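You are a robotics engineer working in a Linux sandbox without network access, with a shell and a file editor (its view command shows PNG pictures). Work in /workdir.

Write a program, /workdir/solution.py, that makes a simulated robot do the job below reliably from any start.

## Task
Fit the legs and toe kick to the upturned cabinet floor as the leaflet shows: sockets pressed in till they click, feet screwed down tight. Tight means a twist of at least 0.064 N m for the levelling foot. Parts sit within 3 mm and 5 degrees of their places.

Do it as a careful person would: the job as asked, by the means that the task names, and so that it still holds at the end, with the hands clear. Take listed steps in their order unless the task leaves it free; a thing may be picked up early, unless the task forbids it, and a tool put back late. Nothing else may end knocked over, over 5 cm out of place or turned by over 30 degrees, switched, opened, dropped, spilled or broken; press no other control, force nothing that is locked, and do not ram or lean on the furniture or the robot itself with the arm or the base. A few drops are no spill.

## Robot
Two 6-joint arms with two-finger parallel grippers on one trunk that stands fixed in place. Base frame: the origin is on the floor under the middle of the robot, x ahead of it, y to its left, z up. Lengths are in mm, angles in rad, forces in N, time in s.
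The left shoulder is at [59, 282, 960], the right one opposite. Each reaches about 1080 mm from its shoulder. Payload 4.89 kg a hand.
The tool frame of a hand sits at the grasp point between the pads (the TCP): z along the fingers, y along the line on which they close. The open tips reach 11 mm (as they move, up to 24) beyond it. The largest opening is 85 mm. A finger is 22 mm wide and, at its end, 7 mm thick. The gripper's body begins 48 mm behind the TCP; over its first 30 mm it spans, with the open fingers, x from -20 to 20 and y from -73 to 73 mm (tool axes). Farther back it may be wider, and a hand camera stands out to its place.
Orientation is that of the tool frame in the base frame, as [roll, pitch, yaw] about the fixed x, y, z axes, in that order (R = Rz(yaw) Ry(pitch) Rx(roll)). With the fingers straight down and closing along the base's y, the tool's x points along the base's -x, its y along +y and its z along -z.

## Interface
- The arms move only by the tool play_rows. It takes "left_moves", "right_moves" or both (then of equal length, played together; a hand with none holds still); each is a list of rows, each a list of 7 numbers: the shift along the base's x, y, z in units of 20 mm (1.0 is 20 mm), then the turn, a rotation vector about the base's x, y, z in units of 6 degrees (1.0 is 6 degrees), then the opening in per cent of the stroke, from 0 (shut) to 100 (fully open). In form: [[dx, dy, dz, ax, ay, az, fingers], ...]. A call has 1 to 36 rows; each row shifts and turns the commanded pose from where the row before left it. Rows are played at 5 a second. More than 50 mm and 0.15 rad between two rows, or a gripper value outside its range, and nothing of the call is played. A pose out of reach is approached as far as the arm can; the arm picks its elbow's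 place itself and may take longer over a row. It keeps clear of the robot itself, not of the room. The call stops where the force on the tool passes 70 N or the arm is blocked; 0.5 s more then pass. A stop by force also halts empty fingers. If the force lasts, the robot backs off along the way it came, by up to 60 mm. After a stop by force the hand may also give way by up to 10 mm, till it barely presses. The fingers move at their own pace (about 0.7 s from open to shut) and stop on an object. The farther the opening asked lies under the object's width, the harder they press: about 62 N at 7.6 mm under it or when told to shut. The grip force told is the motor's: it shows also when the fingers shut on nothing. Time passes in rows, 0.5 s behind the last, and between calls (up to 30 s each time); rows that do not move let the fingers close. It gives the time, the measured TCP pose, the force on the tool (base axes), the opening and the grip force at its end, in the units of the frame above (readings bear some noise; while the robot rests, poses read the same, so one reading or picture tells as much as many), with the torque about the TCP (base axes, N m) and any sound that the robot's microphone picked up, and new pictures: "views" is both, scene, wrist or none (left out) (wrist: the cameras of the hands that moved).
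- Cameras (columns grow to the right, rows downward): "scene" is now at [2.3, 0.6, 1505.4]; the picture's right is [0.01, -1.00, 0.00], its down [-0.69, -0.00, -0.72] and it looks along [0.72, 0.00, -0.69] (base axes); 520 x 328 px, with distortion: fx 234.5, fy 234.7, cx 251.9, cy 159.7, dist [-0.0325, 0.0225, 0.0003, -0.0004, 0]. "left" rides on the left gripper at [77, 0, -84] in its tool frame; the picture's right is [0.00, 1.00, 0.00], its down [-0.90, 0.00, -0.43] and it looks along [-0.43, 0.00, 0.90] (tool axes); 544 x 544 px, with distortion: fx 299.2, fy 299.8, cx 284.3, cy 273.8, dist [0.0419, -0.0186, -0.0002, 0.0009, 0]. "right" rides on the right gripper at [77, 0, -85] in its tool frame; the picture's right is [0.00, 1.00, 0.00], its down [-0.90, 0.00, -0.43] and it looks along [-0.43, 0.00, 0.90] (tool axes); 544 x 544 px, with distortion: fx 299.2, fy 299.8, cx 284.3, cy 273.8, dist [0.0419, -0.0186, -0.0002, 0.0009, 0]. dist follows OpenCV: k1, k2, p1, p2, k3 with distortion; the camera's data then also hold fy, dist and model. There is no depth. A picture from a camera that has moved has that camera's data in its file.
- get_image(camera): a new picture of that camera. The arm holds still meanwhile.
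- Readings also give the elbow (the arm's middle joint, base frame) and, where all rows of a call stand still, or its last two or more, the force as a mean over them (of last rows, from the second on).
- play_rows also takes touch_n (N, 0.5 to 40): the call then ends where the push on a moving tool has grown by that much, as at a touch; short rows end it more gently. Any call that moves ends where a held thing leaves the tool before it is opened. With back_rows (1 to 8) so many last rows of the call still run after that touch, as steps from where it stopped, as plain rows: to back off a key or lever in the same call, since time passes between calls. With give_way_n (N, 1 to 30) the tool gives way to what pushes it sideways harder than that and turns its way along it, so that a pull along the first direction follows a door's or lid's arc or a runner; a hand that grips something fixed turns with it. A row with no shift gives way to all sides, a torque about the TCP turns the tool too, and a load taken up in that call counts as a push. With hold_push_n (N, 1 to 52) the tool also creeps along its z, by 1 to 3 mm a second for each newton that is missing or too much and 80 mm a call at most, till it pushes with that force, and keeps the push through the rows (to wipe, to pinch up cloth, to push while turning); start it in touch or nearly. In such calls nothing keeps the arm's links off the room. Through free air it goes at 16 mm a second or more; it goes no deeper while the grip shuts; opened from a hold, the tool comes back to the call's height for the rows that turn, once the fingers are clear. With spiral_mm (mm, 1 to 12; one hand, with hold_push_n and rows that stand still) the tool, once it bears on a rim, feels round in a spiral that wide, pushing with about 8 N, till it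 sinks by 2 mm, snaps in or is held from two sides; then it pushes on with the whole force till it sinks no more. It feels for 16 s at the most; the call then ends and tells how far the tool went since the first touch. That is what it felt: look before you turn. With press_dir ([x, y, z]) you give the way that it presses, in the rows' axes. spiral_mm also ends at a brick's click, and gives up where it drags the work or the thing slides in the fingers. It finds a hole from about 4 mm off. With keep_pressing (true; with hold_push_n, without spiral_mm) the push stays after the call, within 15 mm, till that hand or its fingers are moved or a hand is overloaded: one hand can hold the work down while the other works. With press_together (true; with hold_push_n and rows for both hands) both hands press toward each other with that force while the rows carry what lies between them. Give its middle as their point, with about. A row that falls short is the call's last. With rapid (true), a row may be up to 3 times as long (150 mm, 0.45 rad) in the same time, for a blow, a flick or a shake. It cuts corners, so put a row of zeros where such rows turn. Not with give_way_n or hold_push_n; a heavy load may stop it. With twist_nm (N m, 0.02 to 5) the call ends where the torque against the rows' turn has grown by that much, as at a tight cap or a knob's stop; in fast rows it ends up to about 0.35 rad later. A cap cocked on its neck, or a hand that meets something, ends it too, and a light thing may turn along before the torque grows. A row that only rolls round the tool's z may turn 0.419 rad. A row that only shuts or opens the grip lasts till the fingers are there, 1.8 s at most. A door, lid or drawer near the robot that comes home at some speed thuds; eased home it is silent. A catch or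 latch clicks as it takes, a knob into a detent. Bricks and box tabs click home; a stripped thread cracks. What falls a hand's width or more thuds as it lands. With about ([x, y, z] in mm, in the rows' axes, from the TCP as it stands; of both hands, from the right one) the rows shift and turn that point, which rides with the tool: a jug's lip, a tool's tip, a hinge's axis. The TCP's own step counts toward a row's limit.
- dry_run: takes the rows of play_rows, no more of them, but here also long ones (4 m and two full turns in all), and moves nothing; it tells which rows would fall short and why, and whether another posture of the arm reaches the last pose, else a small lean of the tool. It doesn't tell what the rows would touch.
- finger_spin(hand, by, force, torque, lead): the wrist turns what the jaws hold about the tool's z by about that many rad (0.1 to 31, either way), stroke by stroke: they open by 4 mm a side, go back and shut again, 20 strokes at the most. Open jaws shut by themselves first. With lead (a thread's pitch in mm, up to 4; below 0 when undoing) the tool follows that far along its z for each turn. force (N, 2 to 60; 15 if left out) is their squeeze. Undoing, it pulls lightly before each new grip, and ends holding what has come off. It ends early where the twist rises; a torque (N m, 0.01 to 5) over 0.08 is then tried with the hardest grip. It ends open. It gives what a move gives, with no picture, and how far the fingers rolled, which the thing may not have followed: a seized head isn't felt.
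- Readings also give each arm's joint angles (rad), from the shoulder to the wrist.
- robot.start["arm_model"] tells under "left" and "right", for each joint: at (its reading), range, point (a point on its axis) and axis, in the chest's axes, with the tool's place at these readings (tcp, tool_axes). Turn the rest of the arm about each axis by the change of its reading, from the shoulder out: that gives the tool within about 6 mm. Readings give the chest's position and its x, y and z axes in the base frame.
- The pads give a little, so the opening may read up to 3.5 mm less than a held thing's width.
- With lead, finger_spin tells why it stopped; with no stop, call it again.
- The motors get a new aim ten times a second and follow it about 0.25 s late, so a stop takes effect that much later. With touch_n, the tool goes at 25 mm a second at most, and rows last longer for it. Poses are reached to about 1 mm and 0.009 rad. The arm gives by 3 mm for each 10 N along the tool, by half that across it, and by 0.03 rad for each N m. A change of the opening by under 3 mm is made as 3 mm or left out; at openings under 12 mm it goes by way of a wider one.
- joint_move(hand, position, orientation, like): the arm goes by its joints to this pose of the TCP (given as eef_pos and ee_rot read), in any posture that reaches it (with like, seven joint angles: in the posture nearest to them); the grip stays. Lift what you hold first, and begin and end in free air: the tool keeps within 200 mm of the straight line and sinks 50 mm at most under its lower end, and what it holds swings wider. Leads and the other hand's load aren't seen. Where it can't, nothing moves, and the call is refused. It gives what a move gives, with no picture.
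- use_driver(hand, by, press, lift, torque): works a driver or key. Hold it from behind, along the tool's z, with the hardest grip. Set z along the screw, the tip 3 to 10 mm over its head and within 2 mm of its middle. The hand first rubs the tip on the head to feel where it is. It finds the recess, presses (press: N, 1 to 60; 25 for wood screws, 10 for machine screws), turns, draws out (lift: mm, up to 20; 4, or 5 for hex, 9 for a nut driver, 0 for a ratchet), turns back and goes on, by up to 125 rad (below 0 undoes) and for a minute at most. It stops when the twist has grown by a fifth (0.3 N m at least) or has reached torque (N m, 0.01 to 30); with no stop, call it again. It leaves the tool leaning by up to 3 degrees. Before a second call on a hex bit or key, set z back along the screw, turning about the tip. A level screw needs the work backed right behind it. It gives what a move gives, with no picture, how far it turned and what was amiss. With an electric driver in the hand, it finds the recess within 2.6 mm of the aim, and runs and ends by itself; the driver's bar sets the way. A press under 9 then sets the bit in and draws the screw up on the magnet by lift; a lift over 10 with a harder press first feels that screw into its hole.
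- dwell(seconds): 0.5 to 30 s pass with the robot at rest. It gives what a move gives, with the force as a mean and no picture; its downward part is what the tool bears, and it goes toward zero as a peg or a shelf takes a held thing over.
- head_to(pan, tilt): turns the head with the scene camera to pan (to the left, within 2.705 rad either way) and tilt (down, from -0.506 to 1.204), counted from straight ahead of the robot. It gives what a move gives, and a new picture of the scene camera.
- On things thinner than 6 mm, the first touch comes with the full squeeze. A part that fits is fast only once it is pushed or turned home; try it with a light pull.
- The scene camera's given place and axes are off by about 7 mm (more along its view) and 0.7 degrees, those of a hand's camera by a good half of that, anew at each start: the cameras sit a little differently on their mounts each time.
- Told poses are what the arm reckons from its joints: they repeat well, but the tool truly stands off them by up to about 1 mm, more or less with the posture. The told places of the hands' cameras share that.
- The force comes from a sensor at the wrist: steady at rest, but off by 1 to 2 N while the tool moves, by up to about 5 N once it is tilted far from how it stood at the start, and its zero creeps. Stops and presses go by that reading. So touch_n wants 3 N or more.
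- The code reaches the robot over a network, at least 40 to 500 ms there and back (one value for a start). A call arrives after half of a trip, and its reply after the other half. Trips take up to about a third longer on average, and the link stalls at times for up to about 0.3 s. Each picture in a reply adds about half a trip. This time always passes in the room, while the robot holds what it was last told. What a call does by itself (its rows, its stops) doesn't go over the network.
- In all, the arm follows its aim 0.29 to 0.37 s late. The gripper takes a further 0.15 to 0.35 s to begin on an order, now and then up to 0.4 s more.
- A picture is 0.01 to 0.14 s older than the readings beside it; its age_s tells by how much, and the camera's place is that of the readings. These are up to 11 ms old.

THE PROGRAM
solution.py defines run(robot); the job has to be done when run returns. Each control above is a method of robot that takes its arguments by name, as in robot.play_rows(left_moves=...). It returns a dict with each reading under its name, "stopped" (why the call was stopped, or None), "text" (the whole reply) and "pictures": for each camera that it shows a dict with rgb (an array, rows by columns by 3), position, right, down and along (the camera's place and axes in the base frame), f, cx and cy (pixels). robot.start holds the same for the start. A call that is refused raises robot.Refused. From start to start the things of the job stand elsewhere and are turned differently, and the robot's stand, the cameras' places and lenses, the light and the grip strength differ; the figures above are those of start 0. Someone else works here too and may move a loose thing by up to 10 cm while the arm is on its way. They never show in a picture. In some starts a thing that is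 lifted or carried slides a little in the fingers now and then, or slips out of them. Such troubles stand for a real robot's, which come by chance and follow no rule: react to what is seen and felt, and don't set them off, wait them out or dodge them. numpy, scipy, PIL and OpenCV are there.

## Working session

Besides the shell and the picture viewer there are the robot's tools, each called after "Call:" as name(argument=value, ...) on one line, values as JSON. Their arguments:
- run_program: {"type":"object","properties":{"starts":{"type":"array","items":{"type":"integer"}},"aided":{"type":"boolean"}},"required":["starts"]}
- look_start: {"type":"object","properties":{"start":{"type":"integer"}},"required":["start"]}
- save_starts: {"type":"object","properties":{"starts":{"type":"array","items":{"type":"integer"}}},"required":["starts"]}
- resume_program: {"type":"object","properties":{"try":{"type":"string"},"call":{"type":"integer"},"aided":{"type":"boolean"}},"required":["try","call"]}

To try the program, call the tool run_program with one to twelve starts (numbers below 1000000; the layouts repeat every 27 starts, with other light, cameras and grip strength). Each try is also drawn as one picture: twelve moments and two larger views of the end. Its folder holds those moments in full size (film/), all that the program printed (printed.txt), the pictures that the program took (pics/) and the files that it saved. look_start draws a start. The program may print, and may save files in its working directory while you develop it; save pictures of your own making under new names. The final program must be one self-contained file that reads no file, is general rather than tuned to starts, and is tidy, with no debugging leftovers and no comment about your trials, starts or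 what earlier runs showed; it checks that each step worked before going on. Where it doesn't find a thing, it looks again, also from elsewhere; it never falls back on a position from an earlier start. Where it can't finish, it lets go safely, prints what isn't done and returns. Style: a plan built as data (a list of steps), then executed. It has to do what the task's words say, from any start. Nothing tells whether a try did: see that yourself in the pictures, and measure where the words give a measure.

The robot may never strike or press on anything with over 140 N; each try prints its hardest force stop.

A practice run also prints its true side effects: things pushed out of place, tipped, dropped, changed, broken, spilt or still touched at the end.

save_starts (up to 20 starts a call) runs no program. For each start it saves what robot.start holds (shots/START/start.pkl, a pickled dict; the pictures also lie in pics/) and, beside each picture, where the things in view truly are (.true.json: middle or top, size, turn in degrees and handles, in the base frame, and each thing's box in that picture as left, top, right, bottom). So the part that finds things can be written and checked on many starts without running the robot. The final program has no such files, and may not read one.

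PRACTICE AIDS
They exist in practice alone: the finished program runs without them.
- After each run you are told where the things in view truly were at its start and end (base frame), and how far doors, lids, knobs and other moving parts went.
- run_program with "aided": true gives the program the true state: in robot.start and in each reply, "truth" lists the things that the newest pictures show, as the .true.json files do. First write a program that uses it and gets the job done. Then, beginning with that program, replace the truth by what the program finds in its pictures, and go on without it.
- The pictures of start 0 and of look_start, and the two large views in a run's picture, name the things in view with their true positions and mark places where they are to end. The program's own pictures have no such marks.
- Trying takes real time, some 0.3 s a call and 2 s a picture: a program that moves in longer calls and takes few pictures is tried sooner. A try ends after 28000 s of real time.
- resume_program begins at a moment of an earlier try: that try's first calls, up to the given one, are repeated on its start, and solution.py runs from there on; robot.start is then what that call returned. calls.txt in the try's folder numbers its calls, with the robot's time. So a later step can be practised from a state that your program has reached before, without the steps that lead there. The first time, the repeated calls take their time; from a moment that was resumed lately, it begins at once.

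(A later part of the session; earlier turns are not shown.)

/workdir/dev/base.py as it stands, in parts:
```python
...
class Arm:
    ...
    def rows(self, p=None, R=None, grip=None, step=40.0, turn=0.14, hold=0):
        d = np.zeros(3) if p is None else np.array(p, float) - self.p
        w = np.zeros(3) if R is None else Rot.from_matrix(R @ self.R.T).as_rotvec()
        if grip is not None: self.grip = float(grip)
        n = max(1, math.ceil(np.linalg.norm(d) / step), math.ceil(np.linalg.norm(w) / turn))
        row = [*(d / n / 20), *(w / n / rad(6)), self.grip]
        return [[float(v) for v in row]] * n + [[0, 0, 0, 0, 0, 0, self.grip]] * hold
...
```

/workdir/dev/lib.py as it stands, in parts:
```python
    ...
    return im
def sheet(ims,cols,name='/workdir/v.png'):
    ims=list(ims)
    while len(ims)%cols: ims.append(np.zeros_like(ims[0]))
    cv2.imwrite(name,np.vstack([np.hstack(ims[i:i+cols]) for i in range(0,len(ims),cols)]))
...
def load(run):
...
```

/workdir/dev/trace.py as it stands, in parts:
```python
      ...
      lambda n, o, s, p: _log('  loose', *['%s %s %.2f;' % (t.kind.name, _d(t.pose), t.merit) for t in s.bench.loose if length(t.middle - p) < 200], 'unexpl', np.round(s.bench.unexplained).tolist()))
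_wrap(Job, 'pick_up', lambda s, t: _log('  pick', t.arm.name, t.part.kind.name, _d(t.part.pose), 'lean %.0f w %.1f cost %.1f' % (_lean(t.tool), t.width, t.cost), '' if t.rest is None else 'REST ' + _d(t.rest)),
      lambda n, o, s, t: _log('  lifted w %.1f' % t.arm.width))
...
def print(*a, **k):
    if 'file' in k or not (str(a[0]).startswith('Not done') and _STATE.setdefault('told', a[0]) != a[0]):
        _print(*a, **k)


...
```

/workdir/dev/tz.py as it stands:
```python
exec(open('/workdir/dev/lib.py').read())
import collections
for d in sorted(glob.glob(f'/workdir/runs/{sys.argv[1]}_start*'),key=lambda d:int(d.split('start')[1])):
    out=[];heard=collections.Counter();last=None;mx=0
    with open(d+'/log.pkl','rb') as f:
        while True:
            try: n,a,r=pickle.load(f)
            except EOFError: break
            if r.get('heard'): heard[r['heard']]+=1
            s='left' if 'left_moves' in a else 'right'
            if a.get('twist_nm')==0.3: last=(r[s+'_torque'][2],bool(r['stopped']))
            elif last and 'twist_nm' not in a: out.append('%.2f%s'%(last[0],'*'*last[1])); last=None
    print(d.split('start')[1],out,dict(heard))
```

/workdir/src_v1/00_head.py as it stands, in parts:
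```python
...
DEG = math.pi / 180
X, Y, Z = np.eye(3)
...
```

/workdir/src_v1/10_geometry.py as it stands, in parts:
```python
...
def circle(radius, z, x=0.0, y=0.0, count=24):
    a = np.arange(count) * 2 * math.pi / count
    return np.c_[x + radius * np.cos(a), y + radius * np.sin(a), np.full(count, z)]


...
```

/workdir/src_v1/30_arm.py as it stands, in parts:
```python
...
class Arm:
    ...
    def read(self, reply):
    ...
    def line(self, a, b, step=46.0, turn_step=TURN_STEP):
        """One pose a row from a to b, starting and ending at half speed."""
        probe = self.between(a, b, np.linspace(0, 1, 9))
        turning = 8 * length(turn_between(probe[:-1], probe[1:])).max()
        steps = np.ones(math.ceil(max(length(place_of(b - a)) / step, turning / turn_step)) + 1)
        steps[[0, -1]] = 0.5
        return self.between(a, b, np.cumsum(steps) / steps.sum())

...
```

```bash
cd /workdir; cp -r src src_v2; cat > dev/sb.sh <<'EOF'
#!/bin/bash
for d in $(ls -d /workdir/runs/$1_start* | sort -t t -k3 -n); do echo -n "${d##*start}: $(cat $d/printed.txt | tr '\n' ' ')"; awk '/==/{st=$0; sub(/.*== /,"",st)} /RECOVER/{r=$0; sub(/.*RECOVER /,"",r); printf "%s {%s: %s}  ", $1, st, r} /nudge/{printf "%s N(%s) ",$1,substr(st,1,6)} /insert False/{printf "%s insF(%s) ",$1,st} /force on the tool/{printf "%s FORCE(%s) ",$1,st} /REST/{printf "R "} END{print ""}' $d/trace.txt; done
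EOF
chmod +x dev/sb.sh; dev/sb.sh 014; python dev/tz.py 014; grep -h -A12 "== centre" runs/014_start*/trace.txt | grep "behold\|nudge" | cut -c1-140
```

```text
27: [313 N(centre) 
29: [27 {press in the rear right socket: the fingers met something on their way to a socket}  R [153 insF(put in the front right leg) [329 N(centre) 
32: [43 FORCE(press in the rear left socket) R [199 insF(set on the rear right foot) 
33: [267 {screw down the rear left foot: the foot is not down tight}  [279 {screw down the rear left foot: the foot is not down tight}  [290 {screw down the rear left foot: the foot is not down tight}  [299 {screw down the rear left foot: the foot is not down tight}  [323 {screw down the rear left foot: the foot is not down tight}  
39: [337 {screw down the rear left foot: the foot is not down tight}  
43: [58 {press in the front right socket: the fingers met something on their way to a socket}  [70 {press in the front right socket: a socket slipped out of the fingers}  [335 N(centre) 
45: 
46: [72 {press in the front left socket: the fingers did not close on the socket}  [283 N(straig) [291 N(straig) [313 N(centre) 
47: [46 {press in the rear left socket: a socket slipped out of the fingers}  
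49: [298 insF(slide the toe kick down on the tongues) [309 insF(slide the toe kick down on the tongues) [320 insF(slide the toe kick down on the tongues) [322 {slide the toe kick down on the tongues: the toe kick does not go in}  
50: R [115 {put in the front right leg: a foot is not where it was}  R [152 {slide on the front right clip: a clip slipped out of the fingers}  [315 N(centre) 
52: [137 {slide on the front right clip: a clip slipped out of the fingers}  [334 insF(slide the toe kick down on the tongues) 
27 ['0.33', '0.20*', '0.33', '0.33*'] {'snap': 4}
29 ['0.28', '0.25*', '0.14', '0.22'] {'snap': 4}
32 ['0.18', '0.10', '0.16*', '0.29', '0.02', '0.33*'] {'snap': 4}
33 ['0.34', '0.26*', '0.26*', '0.17', '0.15', '0.19', '0.18', '0.15', '0.07', '0.17', '0.14'] {'snap': 4}
39 ['0.21', '0.31*', '0.26*', '0.05', '-0.02', '0.08', '0.06', '0.08', '0.00', '0.01', '0.25*'] {'snap': 4}
43 ['0.33', '0.17', '0.38', '0.34*'] {'snap': 4}
45 ['0.18', '0.14', '0.19', '0.10*'] {'snap': 4}
46 ['0.36', '0.17*', '0.28', '0.17*'] {'snap': 4}
47 ['0.22*', '0.27*', '0.27*', '0.23*'] {'snap': 4}
49 ['0.20', '0.23', '0.28', '0.32'] {'snap': 4}
50 ['0.18', '0.24', '0.24', '0.23*'] {'snap': 4, 'thud': 1}
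52 ['0.27', '-0.02', '0.01', '0.28', '0.19', '0.30'] {'snap': 4}
[313 1012]   behold toe kick [0.6 2.1 0.1] [0.  0.  0.1] merit 0.90 local (-63.4 2.1 0.6 y0.1 t0.0)
[313 1012]   nudge [-0.3 -2.1 -0. ] [0. 0. 0.]
[314 1014]   behold toe kick [-0.2  0.2  0. ] [-0.  0. -0.] merit 0.91 local (-63.6 2.3 0.6 y0.0 t0.0)
[315 1018]   behold toe kick [ 0.5 -0.4  0.1] [ 0. -0.  0.] merit 0.54 local (-63.1 1.9 0.7 y0.0 t0.0)
[322 1034]   behold toe kick [-0.1  0.3  0. ] [ 0.  -0.  -0.3] merit 0.93 local (-63.5 0.1 0.7 y-0.3 t0.0)
[329 1071]   behold toe kick [0.8 1.9 0. ] [-0.   0.   0.1] merit 0.92 local (-63.2 1.9 0.5 y0.1 t0.0)
[329 1071]   nudge [-0.4 -1.9 -0. ] [0. 0. 0.]
[330 1074]   behold toe kick [-0.2 -0.2  0. ] [-0. -0. -0.] merit 0.92 local (-63.4 1.7 0.6 y0.0 t0.0)
[331 1078]   behold toe kick [ 1.2 -0.6  0.1] [0. 0. 0.] merit 0.39 local (-62.2 1.1 0.7 y0.1 t0.0)
[338 1095]   behold toe kick [-1.4  0.7 -0. ] [ 0. -0. -0.] merit 0.92 local (-64.1 -0.1 0.7 y0.0 t0.0)
[355 1139]   behold toe kick [1.4 0.2 0.1] [-0.   0.  -0.2] merit 0.93 local (-62.6 0.2 0.6 y-0.2 t0.0)
[357 1243]   behold toe kick [-0.6  0.4  0.1] [0.  0.  0.1] merit 0.93 local (-64.6 0.4 0.6 y0.1 t0.0)
[368 1076]   behold toe kick [0.4 0.3 0.1] [0. 0. 0.] merit 0.93 local (-63.6 0.3 0.6 y0.0 t0.0)
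[335 1128]   behold toe kick [ 0.7 -1.   0.1] [0.  0.  0.3] merit 0.93 local (-63.3 -1.0 0.6 y0.3 t0.0)
[335 1128]   nudge [-0.3  1.  -0. ] [0. 0. 0.]
[336 1130]   behold toe kick [0.  0.2 0. ] [-0.   0.  -0.1] merit 0.91 local (-63.3 -0.8 0.6 y0.2 t0.0)
[337 1134]   behold toe kick [ 0.4 -0.2  0.1] [ 0. -0.  0.] merit 0.45 local (-62.9 -1.1 0.7 y0.2 t0.0)
[344 1151]   behold toe kick [ 0.3 -0.1  0. ] [-0. -0.  0.] merit 0.94 local (-63.0 -0.2 0.8 y0.2 t0.0)
[317 1002]   behold toe kick [-0.2 -0.2  0. ] [0.  0.  0.1] merit 0.94 local (-64.2 -0.2 0.5 y0.1 t0.0)
[313 926]   behold toe kick [0.9 2.2 0.1] [-0.   0.  -0.2] merit 0.93 local (-63.2 2.2 0.6 y-0.2 t0.0)
[313 926]   nudge [-0.4 -2.2 -0. ] [0. 0. 0.]
[314 928]   behold toe kick [-0.3  0.2  0. ] [-0.  0. -0.] merit 0.94 local (-63.4 2.4 0.6 y-0.2 t0.0)
[315 932]   behold toe kick [ 1.  -0.4  0.1] [ 0. -0.  0.] merit 0.51 local (-62.4 2.1 0.7 y-0.2 t0.0)
[322 948]   behold toe kick [-0.7  0.7  0. ] [ 0. -0.  0.] merit 0.94 local (-63.6 0.5 0.7 y-0.1 t0.0)
[302 954]   behold toe kick [ 1.4 -0.6  0.1] [0.  0.  0.4] merit 0.93 local (-62.6 -0.6 0.6 y0.4 t0.0)
[344 1113]   behold toe kick [0.2 0.4 0.1] [ 0.   0.  -0.1] merit 0.92 local (-63.8 0.4 0.6 y-0.1 t0.0)
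[315 947]   behold toe kick [0.  2.  0.1] [0.  0.  0.1] merit 0.93 local (-64.0 2.0 0.6 y0.1 t0.0)
[315 947]   nudge [-0. -2.  0.] [0. 0. 0.]
[316 949]   behold toe kick [-0.1  0.1  0. ] [0. 0. 0.] merit 0.94 local (-64.1 2.1 0.6 y0.2 t0.0)
[317 954]   behold toe kick [0.7 0.3 0.1] [-0.  -0.  -0.1] merit 0.45 local (-63.4 2.4 0.7 y0.1 t0.0)
[324 969]   behold toe kick [-0.9  0.1  0. ] [-0.  -0.  -0.1] merit 0.92 local (-64.4 0.5 0.7 y-0.1 t0.0)
[343 1197]   behold toe kick [-0.1  0.   0. ] [-0.   0.   0.5] merit 0.93 local (-64.1 0.0 0.5 y0.5 t0.0)
```

```bash
cd /workdir; cat > dev/tf.sh <<'EOF'
#!/bin/bash
for s in "${@:2}"; do echo "--- $s"; sed -n '/screw down/,/straighten/p' /workdir/runs/$1_start$s/trace.txt | grep -v "track\|behold" | python -c "
import sys,re
L=sys.stdin.read().split('\n'); blocks=[]
for l in L:
    if '==' in l: blocks.append([l])
    elif l: blocks[-1].append(l)
for b in blocks[:-1]:
    k=[i for i,l in enumerate(b) if '0.3}' in l]
    print(b[0].split(']')[1][19:], b[1].split(']')[1][10:],end=': ')
    for l in b[k[0]-1:]:
        m=re.search(r'\[(\d+) .*play (\d+) .*: ([\d.]+)} z ([\d.]+) F (\[.*\]) Tz (\S+) w \S+ (stopped in row \d+)?',l)
        print(m[1],m[4],m[6]+('*' if m[7] else ''),end='; ') if m else print('\n',l[:100])
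    print()
"; done
EOF
chmod +x dev/tf.sh; dev/tf.sh 014 33 49 50
```

```text
--- 33
front right foot  right lean 0 span 5.6 entry 5.6: 212 891.0 0.08*; 213 891.0 0.11; 214 890.9 0.13; 215 890.8 0.12; 216 890.7 0.14; 217 890.8 0.34; 
rear right foot  right lean 5 span 2.9 entry 2.3: 237 890.8 0.15*; 238 890.8 0.26*; 
front left foot  left lean 0 span 5.6 entry 5.6: 253 891.6 0.10*; 254 891.5 0.26*; 
rear left foot  left lean 25 span 2.1 entry 1.7: 263 897.0 0.11*; 264 897.0 0.14; 265 897.0 0.17; 
 [267 970]   RECOVER the foot is not down tight

 [267 970]   strokes left lean 25 span 2.1 entry 1.7
272 897.0 0.15; 274 894.8 0.11*; 275 894.8 0.13; 276 894.8 0.12; 277 894.8 0.15; 
 [279 1008]   RECOVER the foot is not down tight

 [279 1008]   strokes left lean 25 span 2.1 entry 1.7
284 895.3 0.16*; 285 895.3 0.12; 286 895.4 0.17; 287 895.2 0.14; 288 895.2 0.19; 
 [290 1037]   RECOVER the foot is not down tight

 [290 1037]   strokes left lean 25 span 2.1 entry 1.7
295 895.1 0.15*; 296 895.2 0.16; 297 895.2 0.18; 
 [299 1062]   RECOVER the foot is not down tight

 [299 1062]   strokes left lean 25 span 2.1 entry 1.7
304 894.4 0.17*; 305 894.4 0.15; 307 894.6 0.03; 308 894.6 0.04; 309 894.5 -0.01; 310 894.6 -0.01; 311 894.5 -0.02; 312 894.5 0.00; 313 894.6 0.03; 314 894.5 0.07; 315 894.5 0.01; 316 894.6 0.02; 317 894.3 0.07; 318 893.7 0.19; 320 891.6 0.14*; 321 891.6 0.17; 
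 [323 1133]   RECOVER the foot is not down tight

 [323 1133]   strokes left lean 25 span 2.1 entry 1.7
328 891.2 0.14; 330 891.2 0.05*; 331 891.2 0.07; 332 891.1 0.10; 333 891.1 0.07; 334 891.1 0.09; 335 891.1 0.11; 336 891.1 0.09; 337 891.0 0.14; 
--- 49
front right foot  right lean 0 span 5.5 entry 5.5: 216 890.9 0.08*; 217 890.8 0.11; 218 890.7 0.10; 219 890.6 0.11; 220 890.6 0.11; 221 890.5 0.20; 
rear right foot  right lean 0 span 5.6 entry 5.6: 234 891.1 0.00*; 235 891.1 0.10; 236 891.1 0.10; 237 891.0 0.11; 238 891.0 0.23; 
front left foot  left lean 0 span 5.6 entry 5.6: 252 891.1 0.02*; 253 891.1 0.10; 254 891.0 0.11; 255 890.9 0.12; 256 890.9 0.12; 257 890.8 0.15; 258 890.7 0.28; 
rear left foot  left lean 5 span 4.2 entry 3.3: 274 889.6 0.03*; 275 889.5 0.11; 276 889.4 0.11; 277 889.4 0.10; 278 889.3 0.32; 
--- 50
front right foot  right lean 0 span 5.5 entry 5.5: 235 891.1 0.02*; 236 891.1 0.10; 237 891.1 0.12; 238 891.0 0.13; 239 891.0 0.18; 
rear right foot  right lean 0 span 5.6 entry 5.6: 252 891.1 0.01*; 253 891.1 0.11; 254 891.0 0.12; 255 890.9 0.12; 256 890.8 0.24; 
front left foot  left lean 0 span 5.6 entry 5.6: 270 890.9 -0.01*; 271 890.8 0.07; 272 890.7 0.08; 273 890.6 0.10; 274 890.6 0.10; 275 890.5 0.10; 276 890.5 0.24; 
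rear left foot  left lean 0 span 5.6 entry 5.6: 289 891.7 -0.01*; 290 891.5 0.05; 291 891.4 0.08; 292 891.3 0.10; 293 891.5 0.09; 294 891.7 0.12; 295 891.9 0.23*; 
```

```bash
cd /workdir; cat > dev/tq.py <<'EOF'
exec(open('/workdir/dev/lib.py').read())
L=load(sys.argv[1])
for i in range(int(sys.argv[2]),min(int(sys.argv[3])+1,len(L))):
    n,a,r=L[i]; s='left' if 'left_moves' in a else 'right'; rows=np.array(a[s+'_moves'])
    print(i,s[0],len(rows),'dz%.1f'%(rows[:,2].sum()*20),'rz%.0f'%(rows[:,5].sum()*6),'o%.0f'%(rows[-1,6]*.85),a.get('twist_nm') or a.get('touch_n') or '',np.array(r[s+'_eef_pos']),'yaw%.0f'%(r[s+'_ee_rot'][2]/DEG),'F',np.array(r[s+'_force']),'T',np.array(r[s+'_torque']),'w',r[s+'_grip_width'],(r['stopped'] or '')[11:17])
EOF
python dev/tq.py 014_start33 256 340; grep -n "strokes" runs/014_start*/trace.txt | grep -v "lean [05] " | cut -c6-
```

```text
256 l 7 dz70.0 rz-0 o64  [806.3  34.5 961. ] yaw-40 F [-1.   0.2  1. ] T [-0.03 -0.12 -0.02] w 65.4 
257 l 21 dz1.3 rz-126 o62  [888.1  29.2 962.4] yaw-170 F [-1.2 -0.2 -1.5] T [ 0.03 -0.21  0.02] w 61.9 
258 l 3 dz-18.2 rz-0 o62  [895.7  30.4 944.7] yaw-170 F [-0.6 -0.2 -1.4] T [ 0.04 -0.12  0.03] w 61.9 
259 l 13 dz-45.8 rz0 o62 5 [916.1  33.6 898.5] yaw-170 F [-1.6  0.1 -1.5] T [ 0.01 -0.23  0.01] w 61.9 
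260 l 3 dz0.0 rz0 o40  [916.   33.6 898.9] yaw-170 F [-1.6  0.  -1. ] T [ 0.02 -0.24  0.03] w 49.8 
261 l 12 dz-0.9 rz-95 o40 0.09 [919.7  39.7 898.2] yaw95 F [-0.7  1.3  3.3] T [ 0.27 -0.23  0.13] w 49.8 
262 l 18 dz-0.1 rz120 o40  [917.3  31.7 897.6] yaw-145 F [-0.1  0.1 -1.4] T [ 0.05 -0.04  0.01] w 49.8 
263 l 15 dz-1.1 rz-120 o40 0.09 [917.3  37.2 897. ] yaw145 F [-2.3 -1.2  0.3] T [-0.01 -0.23  0.11] w 49.8 row 10
264 l 4 dz-0.0 rz-3 o40 0.3 [917.7  37.5 897. ] yaw142 F [-2.  -0.6 -0.8] T [ 0.06 -0.29  0.14] w 49.8 
265 l 4 dz-0.0 rz-3 o40 0.3 [917.8  37.6 897. ] yaw139 F [-2.4 -0.3 -1.4] T [ 0.03 -0.31  0.17] w 49.8 
266 l 9 dz0.4 rz51 o64  [916.6  34.1 897.6] yaw-170 F [-1.6 -0.6 -1.5] T [ 0.13 -0.26  0.04] w 65.0 
267 l 7 dz63.4 rz0 o64  [888.   29.1 960.4] yaw-170 F [-0.7 -0.4 -2.2] T [ 0.09 -0.19  0.01] w 65.4 
268 l 5 dz0.3 rz0 o62  [887.   28.7 960.8] yaw-170 F [-0.9  0.  -1.7] T [ 0.04 -0.17  0.  ] w 61.9 
269 l 3 dz-18.3 rz0 o62  [896.1  29.9 942.3] yaw-170 F [-0.9  0.3 -1.9] T [-0.03 -0.2  -0.02] w 61.9 
270 l 13 dz-45.1 rz-0 o62 5 [916.9  33.2 897.5] yaw-170 F [-1.2 -0.6 -1.9] T [ 0.11 -0.22  0.07] w 61.9 
271 l 3 dz0.0 rz0 o40  [916.8  33.3 897.7] yaw-170 F [-1.2 -0.3 -2. ] T [ 0.06 -0.22  0.05] w 49.0 
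272 l 12 dz-0.9 rz-95 o40 0.09 [920.5  39.3 897. ] yaw95 F [-3.1  0.2  2.4] T [ 0.   -0.13  0.15] w 49.0 
273 l 18 dz-0.6 rz120 o40  [917.9  31.6 895.4] yaw-145 F [-0.5  0.4 -2. ] T [ 0.03 -0.12 -0.01] w 49.8 
274 l 15 dz-1.1 rz-120 o40 0.09 [917.7  36.7 894.8] yaw145 F [-2.2 -0.3 -1.1] T [-0.06 -0.29  0.11] w 49.8 row 10
275 l 4 dz-0.0 rz-3 o40 0.3 [917.8  36.9 894.8] yaw142 F [-2.4 -0.3 -1.5] T [ 0.01 -0.33  0.13] w 49.8 
276 l 4 dz-0.0 rz-3 o40 0.3 [917.9  37.  894.8] yaw139 F [-2.   0.1 -0.9] T [-0.01 -0.24  0.12] w 49.8 
277 l 4 dz-0.0 rz-3 o40 0.3 [917.9  37.  894.8] yaw136 F [-2.5 -0.1 -1.5] T [-0.01 -0.34  0.15] w 49.8 
278 l 9 dz1.0 rz54 o64  [916.8  34.4 896. ] yaw-170 F [-1.6  0.5 -1.7] T [-0.04 -0.25 -0.03] w 65.0 
279 l 7 dz63.4 rz-0 o64  [887.6  28.9 959.3] yaw-170 F [-0.9  0.7 -2.1] T [-0.08 -0.18 -0.05] w 65.0 
280 l 5 dz-0.1 rz0 o62  [887.6  28.9 959.3] yaw-170 F [-0.7 -0.9 -2.4] T [ 0.14 -0.18  0.07] w 61.6 
281 l 3 dz-18.2 rz-0 o62  [896.3  29.8 941.1] yaw-170 F [-0.8 -0.3 -1.1] T [ 0.05 -0.13  0.05] w 61.6 
282 l 13 dz-45.3 rz0 o62 5 [916.9  34.1 895.5] yaw-170 F [-0.8  0.4 -1. ] T [-0.04 -0.11  0.02] w 61.6 
283 l 3 dz0.0 rz0 o40  [916.8  34.1 895.9] yaw-170 F [-0.7  0.  -1.3] T [ 0.01 -0.14  0.03] w 49.8 
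284 l 12 dz-0.9 rz-95 o40 0.09 [917.7  37.9 895.3] yaw137 F [-3.2 -0.4 -0.2] T [ 0.03 -0.35  0.16] w 49.8 row 8 
285 l 4 dz-0.0 rz-3 o40 0.3 [918.   38.1 895.3] yaw134 F [-1.4  0.1 -1.1] T [ 0.01 -0.26  0.12] w 49.8 
286 l 4 dz-0.0 rz-3 o40 0.3 [918.1  38.1 895.4] yaw131 F [-2.  -0.3 -1.1] T [ 0.03 -0.28  0.17] w 49.8 
287 l 4 dz-0.0 rz-3 o40 0.3 [918.1  38.6 895.2] yaw128 F [-1.9 -0.2 -0.6] T [-0.02 -0.26  0.14] w 49.8 
288 l 4 dz-0.0 rz-3 o40 0.3 [918.2  38.6 895.2] yaw125 F [-2.2 -0.6 -0.4] T [ 0.08 -0.29  0.19] w 49.8 
289 l 11 dz0.1 rz65 o64  [917.5  34.  895. ] yaw-170 F [-2.2 -0.2 -1.9] T [ 0.04 -0.34  0.02] w 65.4 
290 l 7 dz63.4 rz0 o64  [887.6  29.  958.5] yaw-170 F [-0.6  0.4 -2.9] T [ 0.02 -0.21 -0.03] w 65.4 
291 l 5 dz0.3 rz0 o62  [889.   28.  958.6] yaw-170 F [-1.   0.4 -1.9] T [-0.02 -0.17 -0.03] w 61.9 
292 l 3 dz-18.0 rz0 o62  [895.1  30.7 940.6] yaw-170 F [-1.1  0.3 -1.3] T [ 0.   -0.17  0.02] w 61.9 
293 l 13 dz-45.3 rz0 o62 5 [916.6  34.5 894.9] yaw-170 F [-1.2 -0.9 -2. ] T [ 0.12 -0.23  0.1 ] w 61.9 
294 l 3 dz0.0 rz0 o40  [916.6  34.1 895.4] yaw-170 F [-1.2  0.2 -2. ] T [ 0.03 -0.2   0.02] w 49.8 
295 l 12 dz-0.9 rz-95 o40 0.09 [917.2  37.9 895.1] yaw135 F [-3.4 -0.6  1.8] T [ 0.06 -0.15  0.15] w 49.8 row 9 
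296 l 4 dz-0.0 rz-3 o40 0.3 [917.3  38.1 895.2] yaw132 F [-2.1 -0.7 -1.2] T [ 0.09 -0.32  0.16] w 49.8 
297 l 4 dz-0.0 rz-3 o40 0.3 [917.5  38.2 895.2] yaw130 F [-2.  -0.6 -1.5] T [ 0.1  -0.33  0.18] w 49.8 
298 l 10 dz-0.4 rz60 o64  [917.3  34.3 894.5] yaw-170 F [-0.7 -0.3 -2.6] T [ 0.08 -0.19  0.03] w 65.4 
299 l 7 dz63.4 rz0 o64  [887.6  29.2 957.9] yaw-170 F [-0.9 -0.7 -2.1] T [ 0.11 -0.19  0.05] w 65.4 
300 l 5 dz0.3 rz-0 o62  [887.7  29.2 958.6] yaw-170 F [-0.9 -1.  -2.3] T [ 0.16 -0.21  0.08] w 61.9 
301 l 3 dz-18.5 rz-0 o62  [896.3  29.3 939.9] yaw-170 F [-1.2 -0.7 -1.8] T [ 0.1  -0.21  0.07] w 61.9 
302 l 13 dz-45.1 rz-0 o62 5 [916.4  33.8 894.8] yaw-170 F [-1.7 -0.2 -1.7] T [ 0.05 -0.26  0.02] w 61.9 
303 l 3 dz0.0 rz0 o40  [917.2  33.9 895.4] yaw-170 F [-1.   0.2  0.1] T [ 0.02 -0.25  0.03] w 49.0 
304 l 12 dz-0.9 rz-95 o40 0.09 [920.1  39.4 894.4] yaw100 F [-2.8  0.1  1.5] T [ 0.09 -0.25  0.17] w 49.0 row 12
305 l 4 dz-0.0 rz-3 o40 0.3 [920.3  39.3 894.4] yaw97 F [-1.7  0.   0. ] T [-0.01 -0.27  0.15] w 49.0 
306 l 18 dz-0.4 rz118 o40  [917.   32.3 894.6] yaw-145 F [-0.5  0.2 -1.6] T [ 0.05 -0.1  -0.02] w 49.8 
307 l 4 dz-0.0 rz-3 o40 0.3 [916.9  32.4 894.6] yaw-148 F [-0.3 -0.3 -2.7] T [ 0.12 -0.15  0.03] w 49.8 
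308 l 4 dz-0.0 rz-3 o40 0.3 [916.8  32.6 894.6] yaw-151 F [-0.6  0.1 -2.5] T [ 0.08 -0.13  0.04] w 49.8 
309 l 4 dz-0.0 rz-3 o40 0.3 [916.7  32.7 894.5] yaw-154 F [-0.9  0.6 -2.1] T [ 0.04 -0.2  -0.01] w 49.8 
310 l 4 dz-0.0 rz-3 o40 0.3 [916.9  33.  894.6] yaw-157 F [-1.4  0.2 -1.7] T [ 0.02 -0.2  -0.01] w 49.8 
311 l 4 dz-0.0 rz-3 o40 0.3 [916.8  33.1 894.5] yaw-159 F [-1.   0.7 -2. ] T [-0.01 -0.17 -0.02] w 49.8 
312 l 4 dz-0.0 rz-3 o40 0.3 [916.6  33.3 894.5] yaw-162 F [-1.3  0.4 -1.8] T [ 0.  -0.2  0. ] w 49.8 
313 l 4 dz-0.0 rz-3 o40 0.3 [916.7  33.6 894.6] yaw-165 F [-0.9 -0.1 -1.9] T [ 0.02 -0.15  0.03] w 49.8 
314 l 4 dz-0.0 rz-3 o40 0.3 [916.6  33.8 894.5] yaw-168 F [-1.4 -0.7 -2.2] T [ 0.13 -0.27  0.07] w 49.8 
315 l 4 dz-0.0 rz-3 o40 0.3 [916.5  34.  894.5] yaw-171 F [-1.1  0.1 -1.7] T [ 0.01 -0.17  0.01] w 49.8 
316 l 4 dz-0.0 rz-3 o40 0.3 [916.7  34.  894.6] yaw-174 F [-1.5  0.4 -2.4] T [ 0.05 -0.18  0.02] w 49.8 
317 l 4 dz-0.0 rz-3 o40 0.3 [916.5  34.1 894.3] yaw-177 F [-1.5 -0.6 -1.4] T [ 0.11 -0.24  0.07] w 49.8 
318 l 12 dz-0.8 rz-88 o40 0.09 [920.7  39.6 893.7] yaw95 F [-2.7  0.3  3.9] T [ 0.08 -0.32  0.19] w 49.8 
319 l 18 dz-0.7 rz120 o40  [918.2  31.5 892.4] yaw-145 F [-2.5  0.  -2.2] T [ 0.09 -0.08 -0.01] w 49.8 
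320 l 15 dz-1.1 rz-120 o40 0.09 [919.   38.6 891.6] yaw108 F [-3.   0.1  0.5] T [-0.04 -0.23  0.14] w 49.8 row 14
321 l 4 dz-0.0 rz-3 o40 0.3 [919.3  38.8 891.6] yaw105 F [-2.4  0.3 -0.6] T [-0.01 -0.31  0.17] w 49.8 
322 l 13 dz0.5 rz85 o64  [917.6  33.9 892.1] yaw-170 F [-0.8  0.  -1.9] T [ 0.02 -0.18  0.01] w 65.0 
323 l 7 dz63.5 rz-0 o64  [888.5  28.5 955.5] yaw-170 F [-1.2 -0.1 -2.1] T [ 0.04 -0.23  0.01] w 65.0 
324 l 5 dz0.0 rz0 o62  [888.1  27.9 955.8] yaw-170 F [-1.2  0.6 -2.1] T [-0.07 -0.22 -0.05] w 61.9 
325 l 3 dz-18.4 rz-0 o62  [896.6  30.6 937.3] yaw-170 F [-1.7  0.  -1.1] T [ 0.03 -0.26  0.01] w 61.9 
326 l 13 dz-45.2 rz-0 o62 5 [916.3  33.2 891.2] yaw-170 F [-1.4  0.2 -1.6] T [-0.01 -0.23  0.01] w 61.9 
327 l 3 dz0.0 rz0 o40  [917.   32.7 892.1] yaw-170 F [ 0.3 -1.2 -1.4] T [-0.15 -0.24  0.01] w 49.8 
328 l 12 dz-0.9 rz-95 o40 0.09 [919.9  39.3 891.2] yaw95 F [-4.5 -0.2  2.6] T [0.02 0.04 0.14] w 49.8 
329 l 18 dz0.1 rz120 o40  [919.1  31.2 891.3] yaw-145 F [-1.   1.   1.4] T [-0.02 -0.14 -0.04] w 49.8 
330 l 10 dz-0.7 rz-72 o40 0.09 [916.9  33.4 891.2] yaw-179 F [-1.6 -0.3 -1.2] T [ 0.09 -0.33  0.05] w 49.8 row 6 
331 l 4 dz-0.0 rz-3 o40 0.3 [917.2  33.6 891.2] yaw179 F [-0.8 -0.2 -1.8] T [ 0.1  -0.22  0.07] w 49.8 
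332 l 4 dz-0.0 rz-3 o40 0.3 [917.3  33.8 891.1] yaw176 F [-1.2 -1.1 -1.3] T [ 0.1 -0.2  0.1] w 49.8 
333 l 4 dz-0.0 rz-3 o40 0.3 [917.2  33.9 891.1] yaw173 F [-2.  -0.2 -2. ] T [ 0.   -0.31  0.07] w 49.8 
334 l 4 dz-0.0 rz-3 o40 0.3 [917.2  34.1 891.1] yaw170 F [-2.  -0.2 -2.1] T [ 0.03 -0.33  0.09] w 49.8 
335 l 4 dz-0.0 rz-3 o40 0.3 [917.2  34.2 891.1] yaw167 F [-1.8 -0.4 -1.9] T [ 0.05 -0.29  0.11] w 49.8 
336 l 4 dz-0.0 rz-3 o40 0.3 [917.1  34.3 891.1] yaw165 F [-1.6 -0.4 -1.4] T [-0.02 -0.18  0.09] w 49.8 
337 l 4 dz-0.0 rz-3 o40 0.3 [917.1  34.8 891. ] yaw162 F [-2.5 -1.1 -1.3] T [ 0.09 -0.22  0.14] w 49.8 
338 l 6 dz-0.2 rz28 o64  [917.4  33.7 891. ] yaw-170 F [-1.3  0.  -2. ] T [ 0.03 -0.23  0.02] w 64.2 
339 l 7 dz63.4 rz0 o64  [888.3  28.8 954.3] yaw-170 F [-0.9  0.2 -2.1] T [ 0.01 -0.18 -0.01] w 64.2 
340 l 18 dz55.7 rz-9 o64  [ 440.6  600.  1010.3] yaw180 F [-1.5  0.6  0. ] T [-0.09 -0.2  -0.01] w 64.2 
014_start27/trace.txt:211:[214 636]   strokes right lean 10 span 2.4 entry 1.8
014_start27/trace.txt:247:[264 830]   strokes left lean 15 span 2.1 entry 1.7
014_start32/trace.txt:268:[296 937]   strokes left lean 25 span 2.1 entry 1.7
014_start33/trace.txt:239:[256 930]   strokes left lean 25 span 2.1 entry 1.7
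014_start33/trace.txt:248:[267 970]   strokes left lean 25 span 2.1 entry 1.7
014_start33/trace.txt:258:[279 1008]   strokes left lean 25 span 2.1 entry 1.7
014_start33/trace.txt:268:[290 1037]   strokes left lean 25 span 2.1 entry 1.7
014_start33/trace.txt:276:[299 1062]   strokes left lean 25 span 2.1 entry 1.7
014_start33/trace.txt:297:[323 1133]   strokes left lean 25 span 2.1 entry 1.7
014_start39/trace.txt:246:[263 809]   strokes left lean 25 span 2.1 entry 1.7
014_start39/trace.txt:311:[337 987]   strokes left lean 20 span 1.9 entry 1.5
014_start43/trace.txt:230:[237 735]   strokes right lean 10 span 2.3 entry 1.7
014_start43/trace.txt:265:[286 939]   strokes left lean 15 span 2.1 entry 1.7
014_start45/trace.txt:215:[220 629]   strokes right lean 15 span 2.0 entry 1.5
014_start45/trace.txt:250:[270 828]   strokes left lean 10 span 2.4 entry 1.9
014_start52/trace.txt:220:[226 740]   strokes right lean 15 span 2.5 entry 2.0
014_start52/trace.txt:267:[286 979]   strokes left lean 15 span 2.1 entry 1.7
```

```bash
cd /workdir; sed -n '/screw down the rear left/,/straighten/p' runs/014_start33/trace.txt | grep "track\|behold" | cut -c1-150;  python dev/tq.py 014_start39 296 352
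```

```text
[257 937]   behold foot [ 0.2 -0.2  0. ] [-0.  -0.  -1.4] merit 0.75 local (95.2 104.8 89.0 y-1.4 t0.0)
[267 970]   track [ 0.3 -0.4 -0.2] [-0.  -0.  -0.2] merit 0.84 n 55
[267 970]   behold foot [-0.2  0.3 -0. ] [-0.  -0.  -1.5] merit 0.76 local (94.8 105.3 87.6 y-1.5 t0.0)
[268 973]   behold foot [ 0. -0.  0.] [ 0.   0.  -1.3] merit 0.79 local (94.9 105.2 87.6 y-2.8 t0.0)
[279 1008]   track [ 0.1 -0.   0. ] [-0. -0. -0.] merit 0.85 n 55
[279 1008]   behold foot [-0.2  0.2 -0. ] [-0.  -0.  -1.7] merit 0.74 local (94.8 105.2 86.1 y-1.7 t0.0)
[280 1011]   behold foot [0.1 0.3 0. ] [ 0.   0.  -2.9] merit 0.73 local (94.9 105.4 86.1 y-4.6 t0.0)
[290 1037]   track [ 0.2 -0.3  0. ] [ 0. -0.  0.] merit 0.86 n 55
[290 1037]   behold foot [-0.1  0.4 -0. ] [-0.  -0.  -1.5] merit 0.76 local (94.9 105.4 85.6 y-1.5 t0.0)
[291 1040]   behold foot [-0.4  0.4 -0. ] [-0.   0.  -1.9] merit 0.77 local (94.5 105.8 85.6 y-3.5 t0.0)
[299 1062]   track [0.  0.3 0. ] [-0. -0. -0.] merit 0.86 n 55
[299 1062]   behold foot [-0.1  0.4  0. ] [ 0.  -0.   0.2] merit 0.78 local (94.9 105.4 85.1 y0.2 t0.0)
[300 1066]   behold foot [-0.3 -0.  -0. ] [-0.   0.   2.9] merit 0.77 local (94.6 105.4 85.1 y3.1 t0.0)
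[323 1133]   track [-0.1 -0.  -0. ] [0. 0. 0.] merit 0.86 n 54
[323 1133]   behold foot [-0.1  0.2 -0. ] [-0.  -0.   0.3] merit 0.78 local (94.9 105.2 82.4 y0.3 t0.0)
[324 1136]   behold foot [ 0.1  0.2 -0. ] [ 0.   0.  -0.7] merit 0.78 local (95.0 105.5 82.3 y-0.4 t0.0)
[339 1179]   track [0.  0.2 0. ] [-0. -0. -0.] merit 0.86 n 54
[339 1179]   behold foot [ 0.   0.2 -0. ] [ 0.  -0.   0.1] merit 0.80 local (95.0 105.2 81.1 y0.1 t0.0)
296 l 4 dz-0.0 rz-3 o40 0.3 [915.3  31.5 894.7] yaw-156 F [ 0.9  1.1 -0.7] T [-0.09  0.15  0.04] w 49.9 
297 l 4 dz-0.0 rz-3 o40 0.3 [915.1  31.6 894.7] yaw-159 F [ 1.1  1.3 -0.2] T [-0.11  0.21  0.02] w 49.9 
298 l 4 dz-0.0 rz-3 o40 0.3 [915.3  32.  894.8] yaw-162 F [-0.7  0.9 -0.4] T [-0.18  0.26  0.01] w 49.9 
299 l 4 dz-0.0 rz-3 o40 0.3 [914.8  32.3 894.7] yaw-165 F [ 0.8  1.3 -0.6] T [-0.13  0.21  0.  ] w 49.9 
300 l 4 dz-0.0 rz-3 o40 0.3 [914.9  32.6 894.6] yaw-168 F [ 1.   1.1 -0.5] T [-0.13  0.18  0.02] w 49.9 
301 l 4 dz-0.0 rz-3 o40 0.3 [914.8  32.9 894.6] yaw-171 F [ 0.8  1.4 -0.4] T [-0.16  0.18 -0.03] w 49.9 
302 l 12 dz-0.9 rz-94 o40 0.09 [916.6  37.6 894.4] yaw130 F [-0.5  0.3  1.1] T [-0.06  0.02  0.01] w 49.9 row 9 
303 l 4 dz-0.0 rz-3 o40 0.3 [916.9  37.8 894.4] yaw127 F [-0.5  0.5  0.7] T [-0.02 -0.05  0.03] w 49.9 
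304 l 4 dz-0.0 rz-3 o40 0.3 [917.   37.9 894.4] yaw124 F [-0.1  0.7  0.8] T [-0.05  0.    0.02] w 49.9 
305 l 4 dz-0.0 rz-3 o40 0.3 [917.2  37.8 894.2] yaw121 F [-0.4  0.6  1. ] T [-0.02 -0.02  0.04] w 49.9 
306 l 4 dz-0.0 rz-3 o40 0.3 [917.6  38.1 894.1] yaw118 F [-0.4  0.5  0.7] T [-0.06  0.02  0.05] w 49.9 
307 l 4 dz-0.0 rz-3 o40 0.3 [917.7  38.2 894.1] yaw116 F [-0.7  0.9  1. ] T [-0.07 -0.05  0.04] w 49.9 
308 l 4 dz-0.0 rz-3 o40 0.3 [918.   38.5 894.2] yaw112 F [-1.   0.5  1. ] T [-0.03 -0.09  0.08] w 49.9 
309 l 4 dz-0.0 rz-3 o40 0.3 [918.2  38.6 894.2] yaw110 F [-0.7  0.4  1. ] T [ 0.02 -0.08  0.09] w 49.9 
310 l 4 dz-0.0 rz-3 o40 0.3 [918.4  38.6 894.2] yaw107 F [-0.6  0.4  1.1] T [ 0.01 -0.08  0.05] w 49.9 
311 l 4 dz-0.0 rz-3 o40 0.3 [918.4  39.  894.3] yaw104 F [-0.7 -0.2  1.2] T [ 0.08 -0.08  0.06] w 49.9 
312 l 4 dz-0.0 rz-3 o40 0.3 [918.5  39.  894.2] yaw101 F [-0.5 -0.1  1. ] T [ 0.05 -0.09  0.07] w 49.9 
313 l 4 dz-0.0 rz-3 o40 0.3 [918.8  39.  894.2] yaw98 F [-0.8  0.2  1.1] T [ 0.05 -0.09  0.06] w 49.9 
314 l 18 dz-1.0 rz117 o40  [915.8  31.1 893.2] yaw-145 F [ 0.9  1.2 -0.3] T [-0.15  0.17  0.01] w 49.6 
315 l 4 dz-0.0 rz-3 o40 0.3 [915.7  31.2 893.1] yaw-148 F [ 1.1  1.1 -0.7] T [-0.12  0.16  0.04] w 49.6 
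316 l 15 dz-1.1 rz-117 o40 0.09 [917.8  38.4 892.6] yaw110 F [-0.7  0.   1.5] T [-0.02 -0.06  0.06] w 49.6 row 14
317 l 4 dz-0.0 rz-3 o40 0.3 [918.1  38.5 892.6] yaw107 F [-0.2  0.2  1.6] T [ 0.02 -0.06  0.06] w 49.6 
318 l 4 dz-0.0 rz-3 o40 0.3 [918.5  38.5 892.5] yaw105 F [-0.9  0.2  1. ] T [ 0.03 -0.12  0.08] w 49.6 
319 l 4 dz-0.0 rz-3 o40 0.3 [918.6  38.5 892.5] yaw102 F [-0.6  0.5  0.9] T [-0.01 -0.09  0.08] w 49.6 
320 l 4 dz-0.0 rz-3 o40 0.3 [918.9  38.5 892.5] yaw99 F [-1.  -0.1  1.3] T [ 0.07 -0.12  0.09] w 49.6 
321 l 4 dz-0.0 rz-3 o40 0.3 [919.1  38.4 892.5] yaw96 F [-0.7  0.6  1.3] T [-0.01 -0.1   0.08] w 49.6 
322 l 18 dz-0.3 rz119 o40  [916.4  31.7 892.2] yaw-145 F [ 0.9  1.1 -0.6] T [-0.13  0.16  0.02] w 49.2 
323 l 4 dz-0.0 rz-3 o40 0.3 [916.3  31.8 892.2] yaw-148 F [ 0.8  0.8 -0.5] T [-0.1   0.15  0.03] w 49.2 
324 l 4 dz-0.0 rz-3 o40 0.3 [916.2  32.  892.2] yaw-151 F [ 1.2  0.8 -1. ] T [-0.1   0.19  0.04] w 49.2 
325 l 4 dz-0.0 rz-3 o40 0.3 [916.1  32.1 892.1] yaw-153 F [ 1.   0.6 -0.3] T [-0.06  0.11  0.03] w 49.2 
326 l 4 dz-0.0 rz-3 o40 0.3 [915.8  32.5 892.1] yaw-157 F [ 0.9  1.2 -0.6] T [-0.13  0.14  0.  ] w 49.2 
327 l 4 dz-0.0 rz-3 o40 0.3 [915.7  32.6 892.1] yaw-159 F [ 1.4  1.2 -0.5] T [-0.12  0.17  0.01] w 49.2 
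328 l 4 dz-0.0 rz-3 o40 0.3 [915.7  32.7 892. ] yaw-162 F [ 1.3  1.2 -0.9] T [-0.11  0.19  0.03] w 49.2 
329 l 4 dz-0.0 rz-3 o40 0.3 [915.6  32.8 892. ] yaw-165 F [ 1.1  1.3 -0.7] T [-0.15  0.18  0.  ] w 49.2 
330 l 13 dz-1.0 rz-100 o40 0.09 [919.7  38.7 891.4] yaw94 F [-1.2 -0.9  1.7] T [ 0.03 -0.18  0.1 ] w 49.2 row 13
331 l 18 dz-0.2 rz120 o40  [915.9  31.4 891.6] yaw-145 F [ 0.8  1.  -0.6] T [-0.12  0.16  0.03] w 49.6 
332 l 4 dz-0.0 rz-3 o40 0.3 [915.6  31.4 891.6] yaw-148 F [1.2 1.1 1.3] T [-0.09  0.13  0.03] w 49.6 
333 l 4 dz-0.0 rz-3 o40 0.3 [915.4  31.5 891.5] yaw-151 F [ 0.9  1.5 -0.3] T [-0.15  0.15  0.02] w 49.6 
334 l 4 dz-0.0 rz-3 o40 0.3 [915.5  31.7 891.5] yaw-153 F [ 0.9  1.2 -0.7] T [-0.09  0.17  0.02] w 49.6 
335 l 4 dz-0.0 rz-3 o40 0.3 [915.4  32.  891.2] yaw-157 F [ 1.2  1.5 -0.6] T [-0.17  0.2   0.01] w 49.6 
336 l 4 dz-0.1 rz-14 o64  [916.5  33.3 891.2] yaw-170 F [ 1.   0.8 -0.5] T [-0.09  0.16  0.03] w 64.8 
337 l 7 dz63.6 rz-0 o64  [887.1  28.  954.4] yaw-170 F [ 1.3  1.3 -0.8] T [-0.16  0.19 -0.01] w 64.8 
338 l 5 dz2.5 rz-5 o62  [893.2  31.7 957.5] yaw-175 F [ 0.2  1.  -0.8] T [-0.11  0.05  0.01] w 61.9 
339 l 3 dz-19.4 rz-0 o62  [898.8  33.1 937.5] yaw-175 F [ 0.5  1.4 -0.1] T [-0.18  0.13 -0.01] w 61.9 
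340 l 13 dz-46.4 rz-0 o62 5 [916.4  33.2 891.9] yaw-175 F [0.6 0.8 0.1] T [-0.1   0.16  0.03] w 61.9 
341 l 3 dz0.0 rz0 o40  [916.3  33.2 892. ] yaw-175 F [0.7 0.8 0.2] T [-0.11  0.17  0.03] w 49.6 
342 l 4 dz-0.2 rz-24 o40 0.09 [916.4  34.7 891.6] yaw161 F [0.6 1.  2.4] T [-0.2   0.13  0.  ] w 49.6 
343 l 16 dz-0.6 rz-61 o40 0.09 [918.8  37.3 891.2] yaw100 F [-0.6 -0.1  1.6] T [ 0.02 -0.12  0.06] w 49.6 
344 l 17 dz-0.8 rz110 o40  [917.1  32.4 891. ] yaw-150 F [1.2 1.2 1.7] T [-0.12  0.14  0.02] w 49.6 
345 l 28 dz-1.1 rz-110 o40 0.09 [916.7  35.1 890.6] yaw155 F [ 0.1  0.6 -0.2] T [-0.13  0.07  0.  ] w 49.6 row 15
346 l 4 dz-0.0 rz-3 o40 0.3 [916.8  35.3 890.6] yaw152 F [0.4 0.9 0. ] T [-0.08  0.04  0.12] w 49.6 
347 l 4 dz-0.0 rz-3 o40 0.3 [916.9  35.4 890.5] yaw149 F [0.  0.6 0.3] T [-0.06  0.05  0.13] w 49.6 
348 l 4 dz-0.0 rz-3 o40 0.3 [917.1  35.5 890.5] yaw148 F [-0.4  0.5  0.1] T [-0.14  0.06  0.25] w 49.6 row 3 
349 l 7 dz-0.6 rz37 o64  [916.8  33.9 890. ] yaw-175 F [ 0.8  1.2 -0.2] T [-0.18  0.17 -0.01] w 64.8 
350 l 7 dz65.8 rz-0 o64  [892.4  32.  955.9] yaw-175 F [ 0.5  0.9 -0.7] T [-0.12  0.08 -0.01] w 64.8 
351 l 18 dz54.1 rz-4 o64  [ 439.9  600.1 1010. ] yaw180 F [ 0.  -0.5 -0.1] T [0.06 0.   0.02] w 64.8 
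352 r 16 dz-112.4 rz-0 o85  [ 765.2 -175.3  897.6] yaw-180 F [ 0.2  0.  -0.2] T [ 0.01  0.06 -0.03] w 85.2 
```

```bash
cd /workdir; cat > dev/tq2.py <<'EOF'
exec(open('/workdir/dev/lib.py').read())
import matplotlib; matplotlib.use('Agg')
import matplotlib.pyplot as plt
runs=sys.argv[1:]
fig,ax=plt.subplots(len(runs),1,figsize=(16,2.6*len(runs)))
for run,a_ in zip(runs,np.atleast_1d(ax)):
    P=[];k=0
    with open(f'/workdir/runs/{run}/log.pkl','rb') as f:
        i=-1;on=False
        while True:
            try: n,a,r=pickle.load(f); i+=1
            except EOFError: break
            s='left' if 'left_moves' in a else 'right'
            if n=='start': continue
            if 'twist_nm' in a: on=True
            elif 'views' in a: on=False
            if on:
                R=Rotation.from_euler('xyz',r[s+'_ee_rot']).as_matrix(); T=np.array(r[s+'_torque'])
                P.append((i,T[2],T@R[:,2]/R[2,2],a.get('twist_nm',0),math.degrees(math.acos(min(1,-R[2,2])))))
    P=np.array(P); x=np.arange(len(P))
    a_.plot(x,P[:,1],'r.-',lw=.5); a_.plot(x,P[:,2],'b.-'); a_.plot(x,P[:,4]/100,'k:'); a_.plot(x[P[:,3]==0],P[P[:,3]==0,2],'go'); a_.grid(); a_.set_ylabel(run); a_.set_yticks(np.arange(-0.05,0.36,0.05))
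plt.tight_layout(); plt.savefig('/workdir/v.png',dpi=90)
EOF
python dev/tq2.py 014_start33 014_start39 014_start32 014_start52 2>&1 | tail -3
```

```text
    import matplotlib; matplotlib.use('Agg')
    ^^^^^^^^^^^^^^^^^
ModuleNotFoundError: No module named 'matplotlib'
```

```bash
cd /workdir; cat > dev/tq2.py <<'EOF'
exec(open('/workdir/dev/lib.py').read())
ims=[]
for run in sys.argv[1:]:
    P=[];k=0
    with open(f'/workdir/runs/{run}/log.pkl','rb') as f:
        i=-1;on=False
        while True:
            try: n,a,r=pickle.load(f); i+=1
            except EOFError: break
            s='left' if 'left_moves' in a else 'right'
            if n=='start': continue
            if 'twist_nm' in a: on=True
            elif 'views' in a: on=False
            if on:
                R=Rotation.from_euler('xyz',r[s+'_ee_rot']).as_matrix(); T=np.array(r[s+'_torque'])
                P.append((i,T[2],T@R[:,2]/R[2,2],a.get('twist_nm',0),math.degrees(math.acos(min(1,-R[2,2])))))
    im=np.full((220,1500,3),255,np.uint8); Y=lambda v:int(180-v*450); Xp=lambda k:int(40+k*1450/max(len(P),60))
    for v in np.arange(-0.05,0.36,0.05): cv2.line(im,(30,Y(v)),(1500,Y(v)),(0,0,0) if abs(v)<0.01 else (210,210,210),1); cv2.putText(im,'%.2f'%v,(0,Y(v)+3),0,0.33,(0,0,0))
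    for k in range(1,len(P)):
        for j,col in ((1,(150,150,255)),(2,(255,0,0))): cv2.line(im,(Xp(k-1),Y(P[k-1][j])),(Xp(k),Y(P[k][j])),col,1,cv2.LINE_AA)
    for k,p in enumerate(P):
        cv2.circle(im,(Xp(k),Y(p[2])),3,(0,160,0) if p[3]==0 else (255,0,0) if p[3]>0.1 else (0,0,0),-1)
        if k==0 or abs(p[4]-P[k-1][4])>3: cv2.putText(im,'lean %.0f'%p[4],(Xp(k),215),0,0.4,(0,0,0))
    cv2.putText(im,run,(50,14),0,0.5,(0,0,0)); ims.append(im)
sheet(ims,1)
EOF
python dev/tq2.py 014_start33 014_start39 014_start32 014_start52 2>&1 | tail -3
```

```text
(no output)
```

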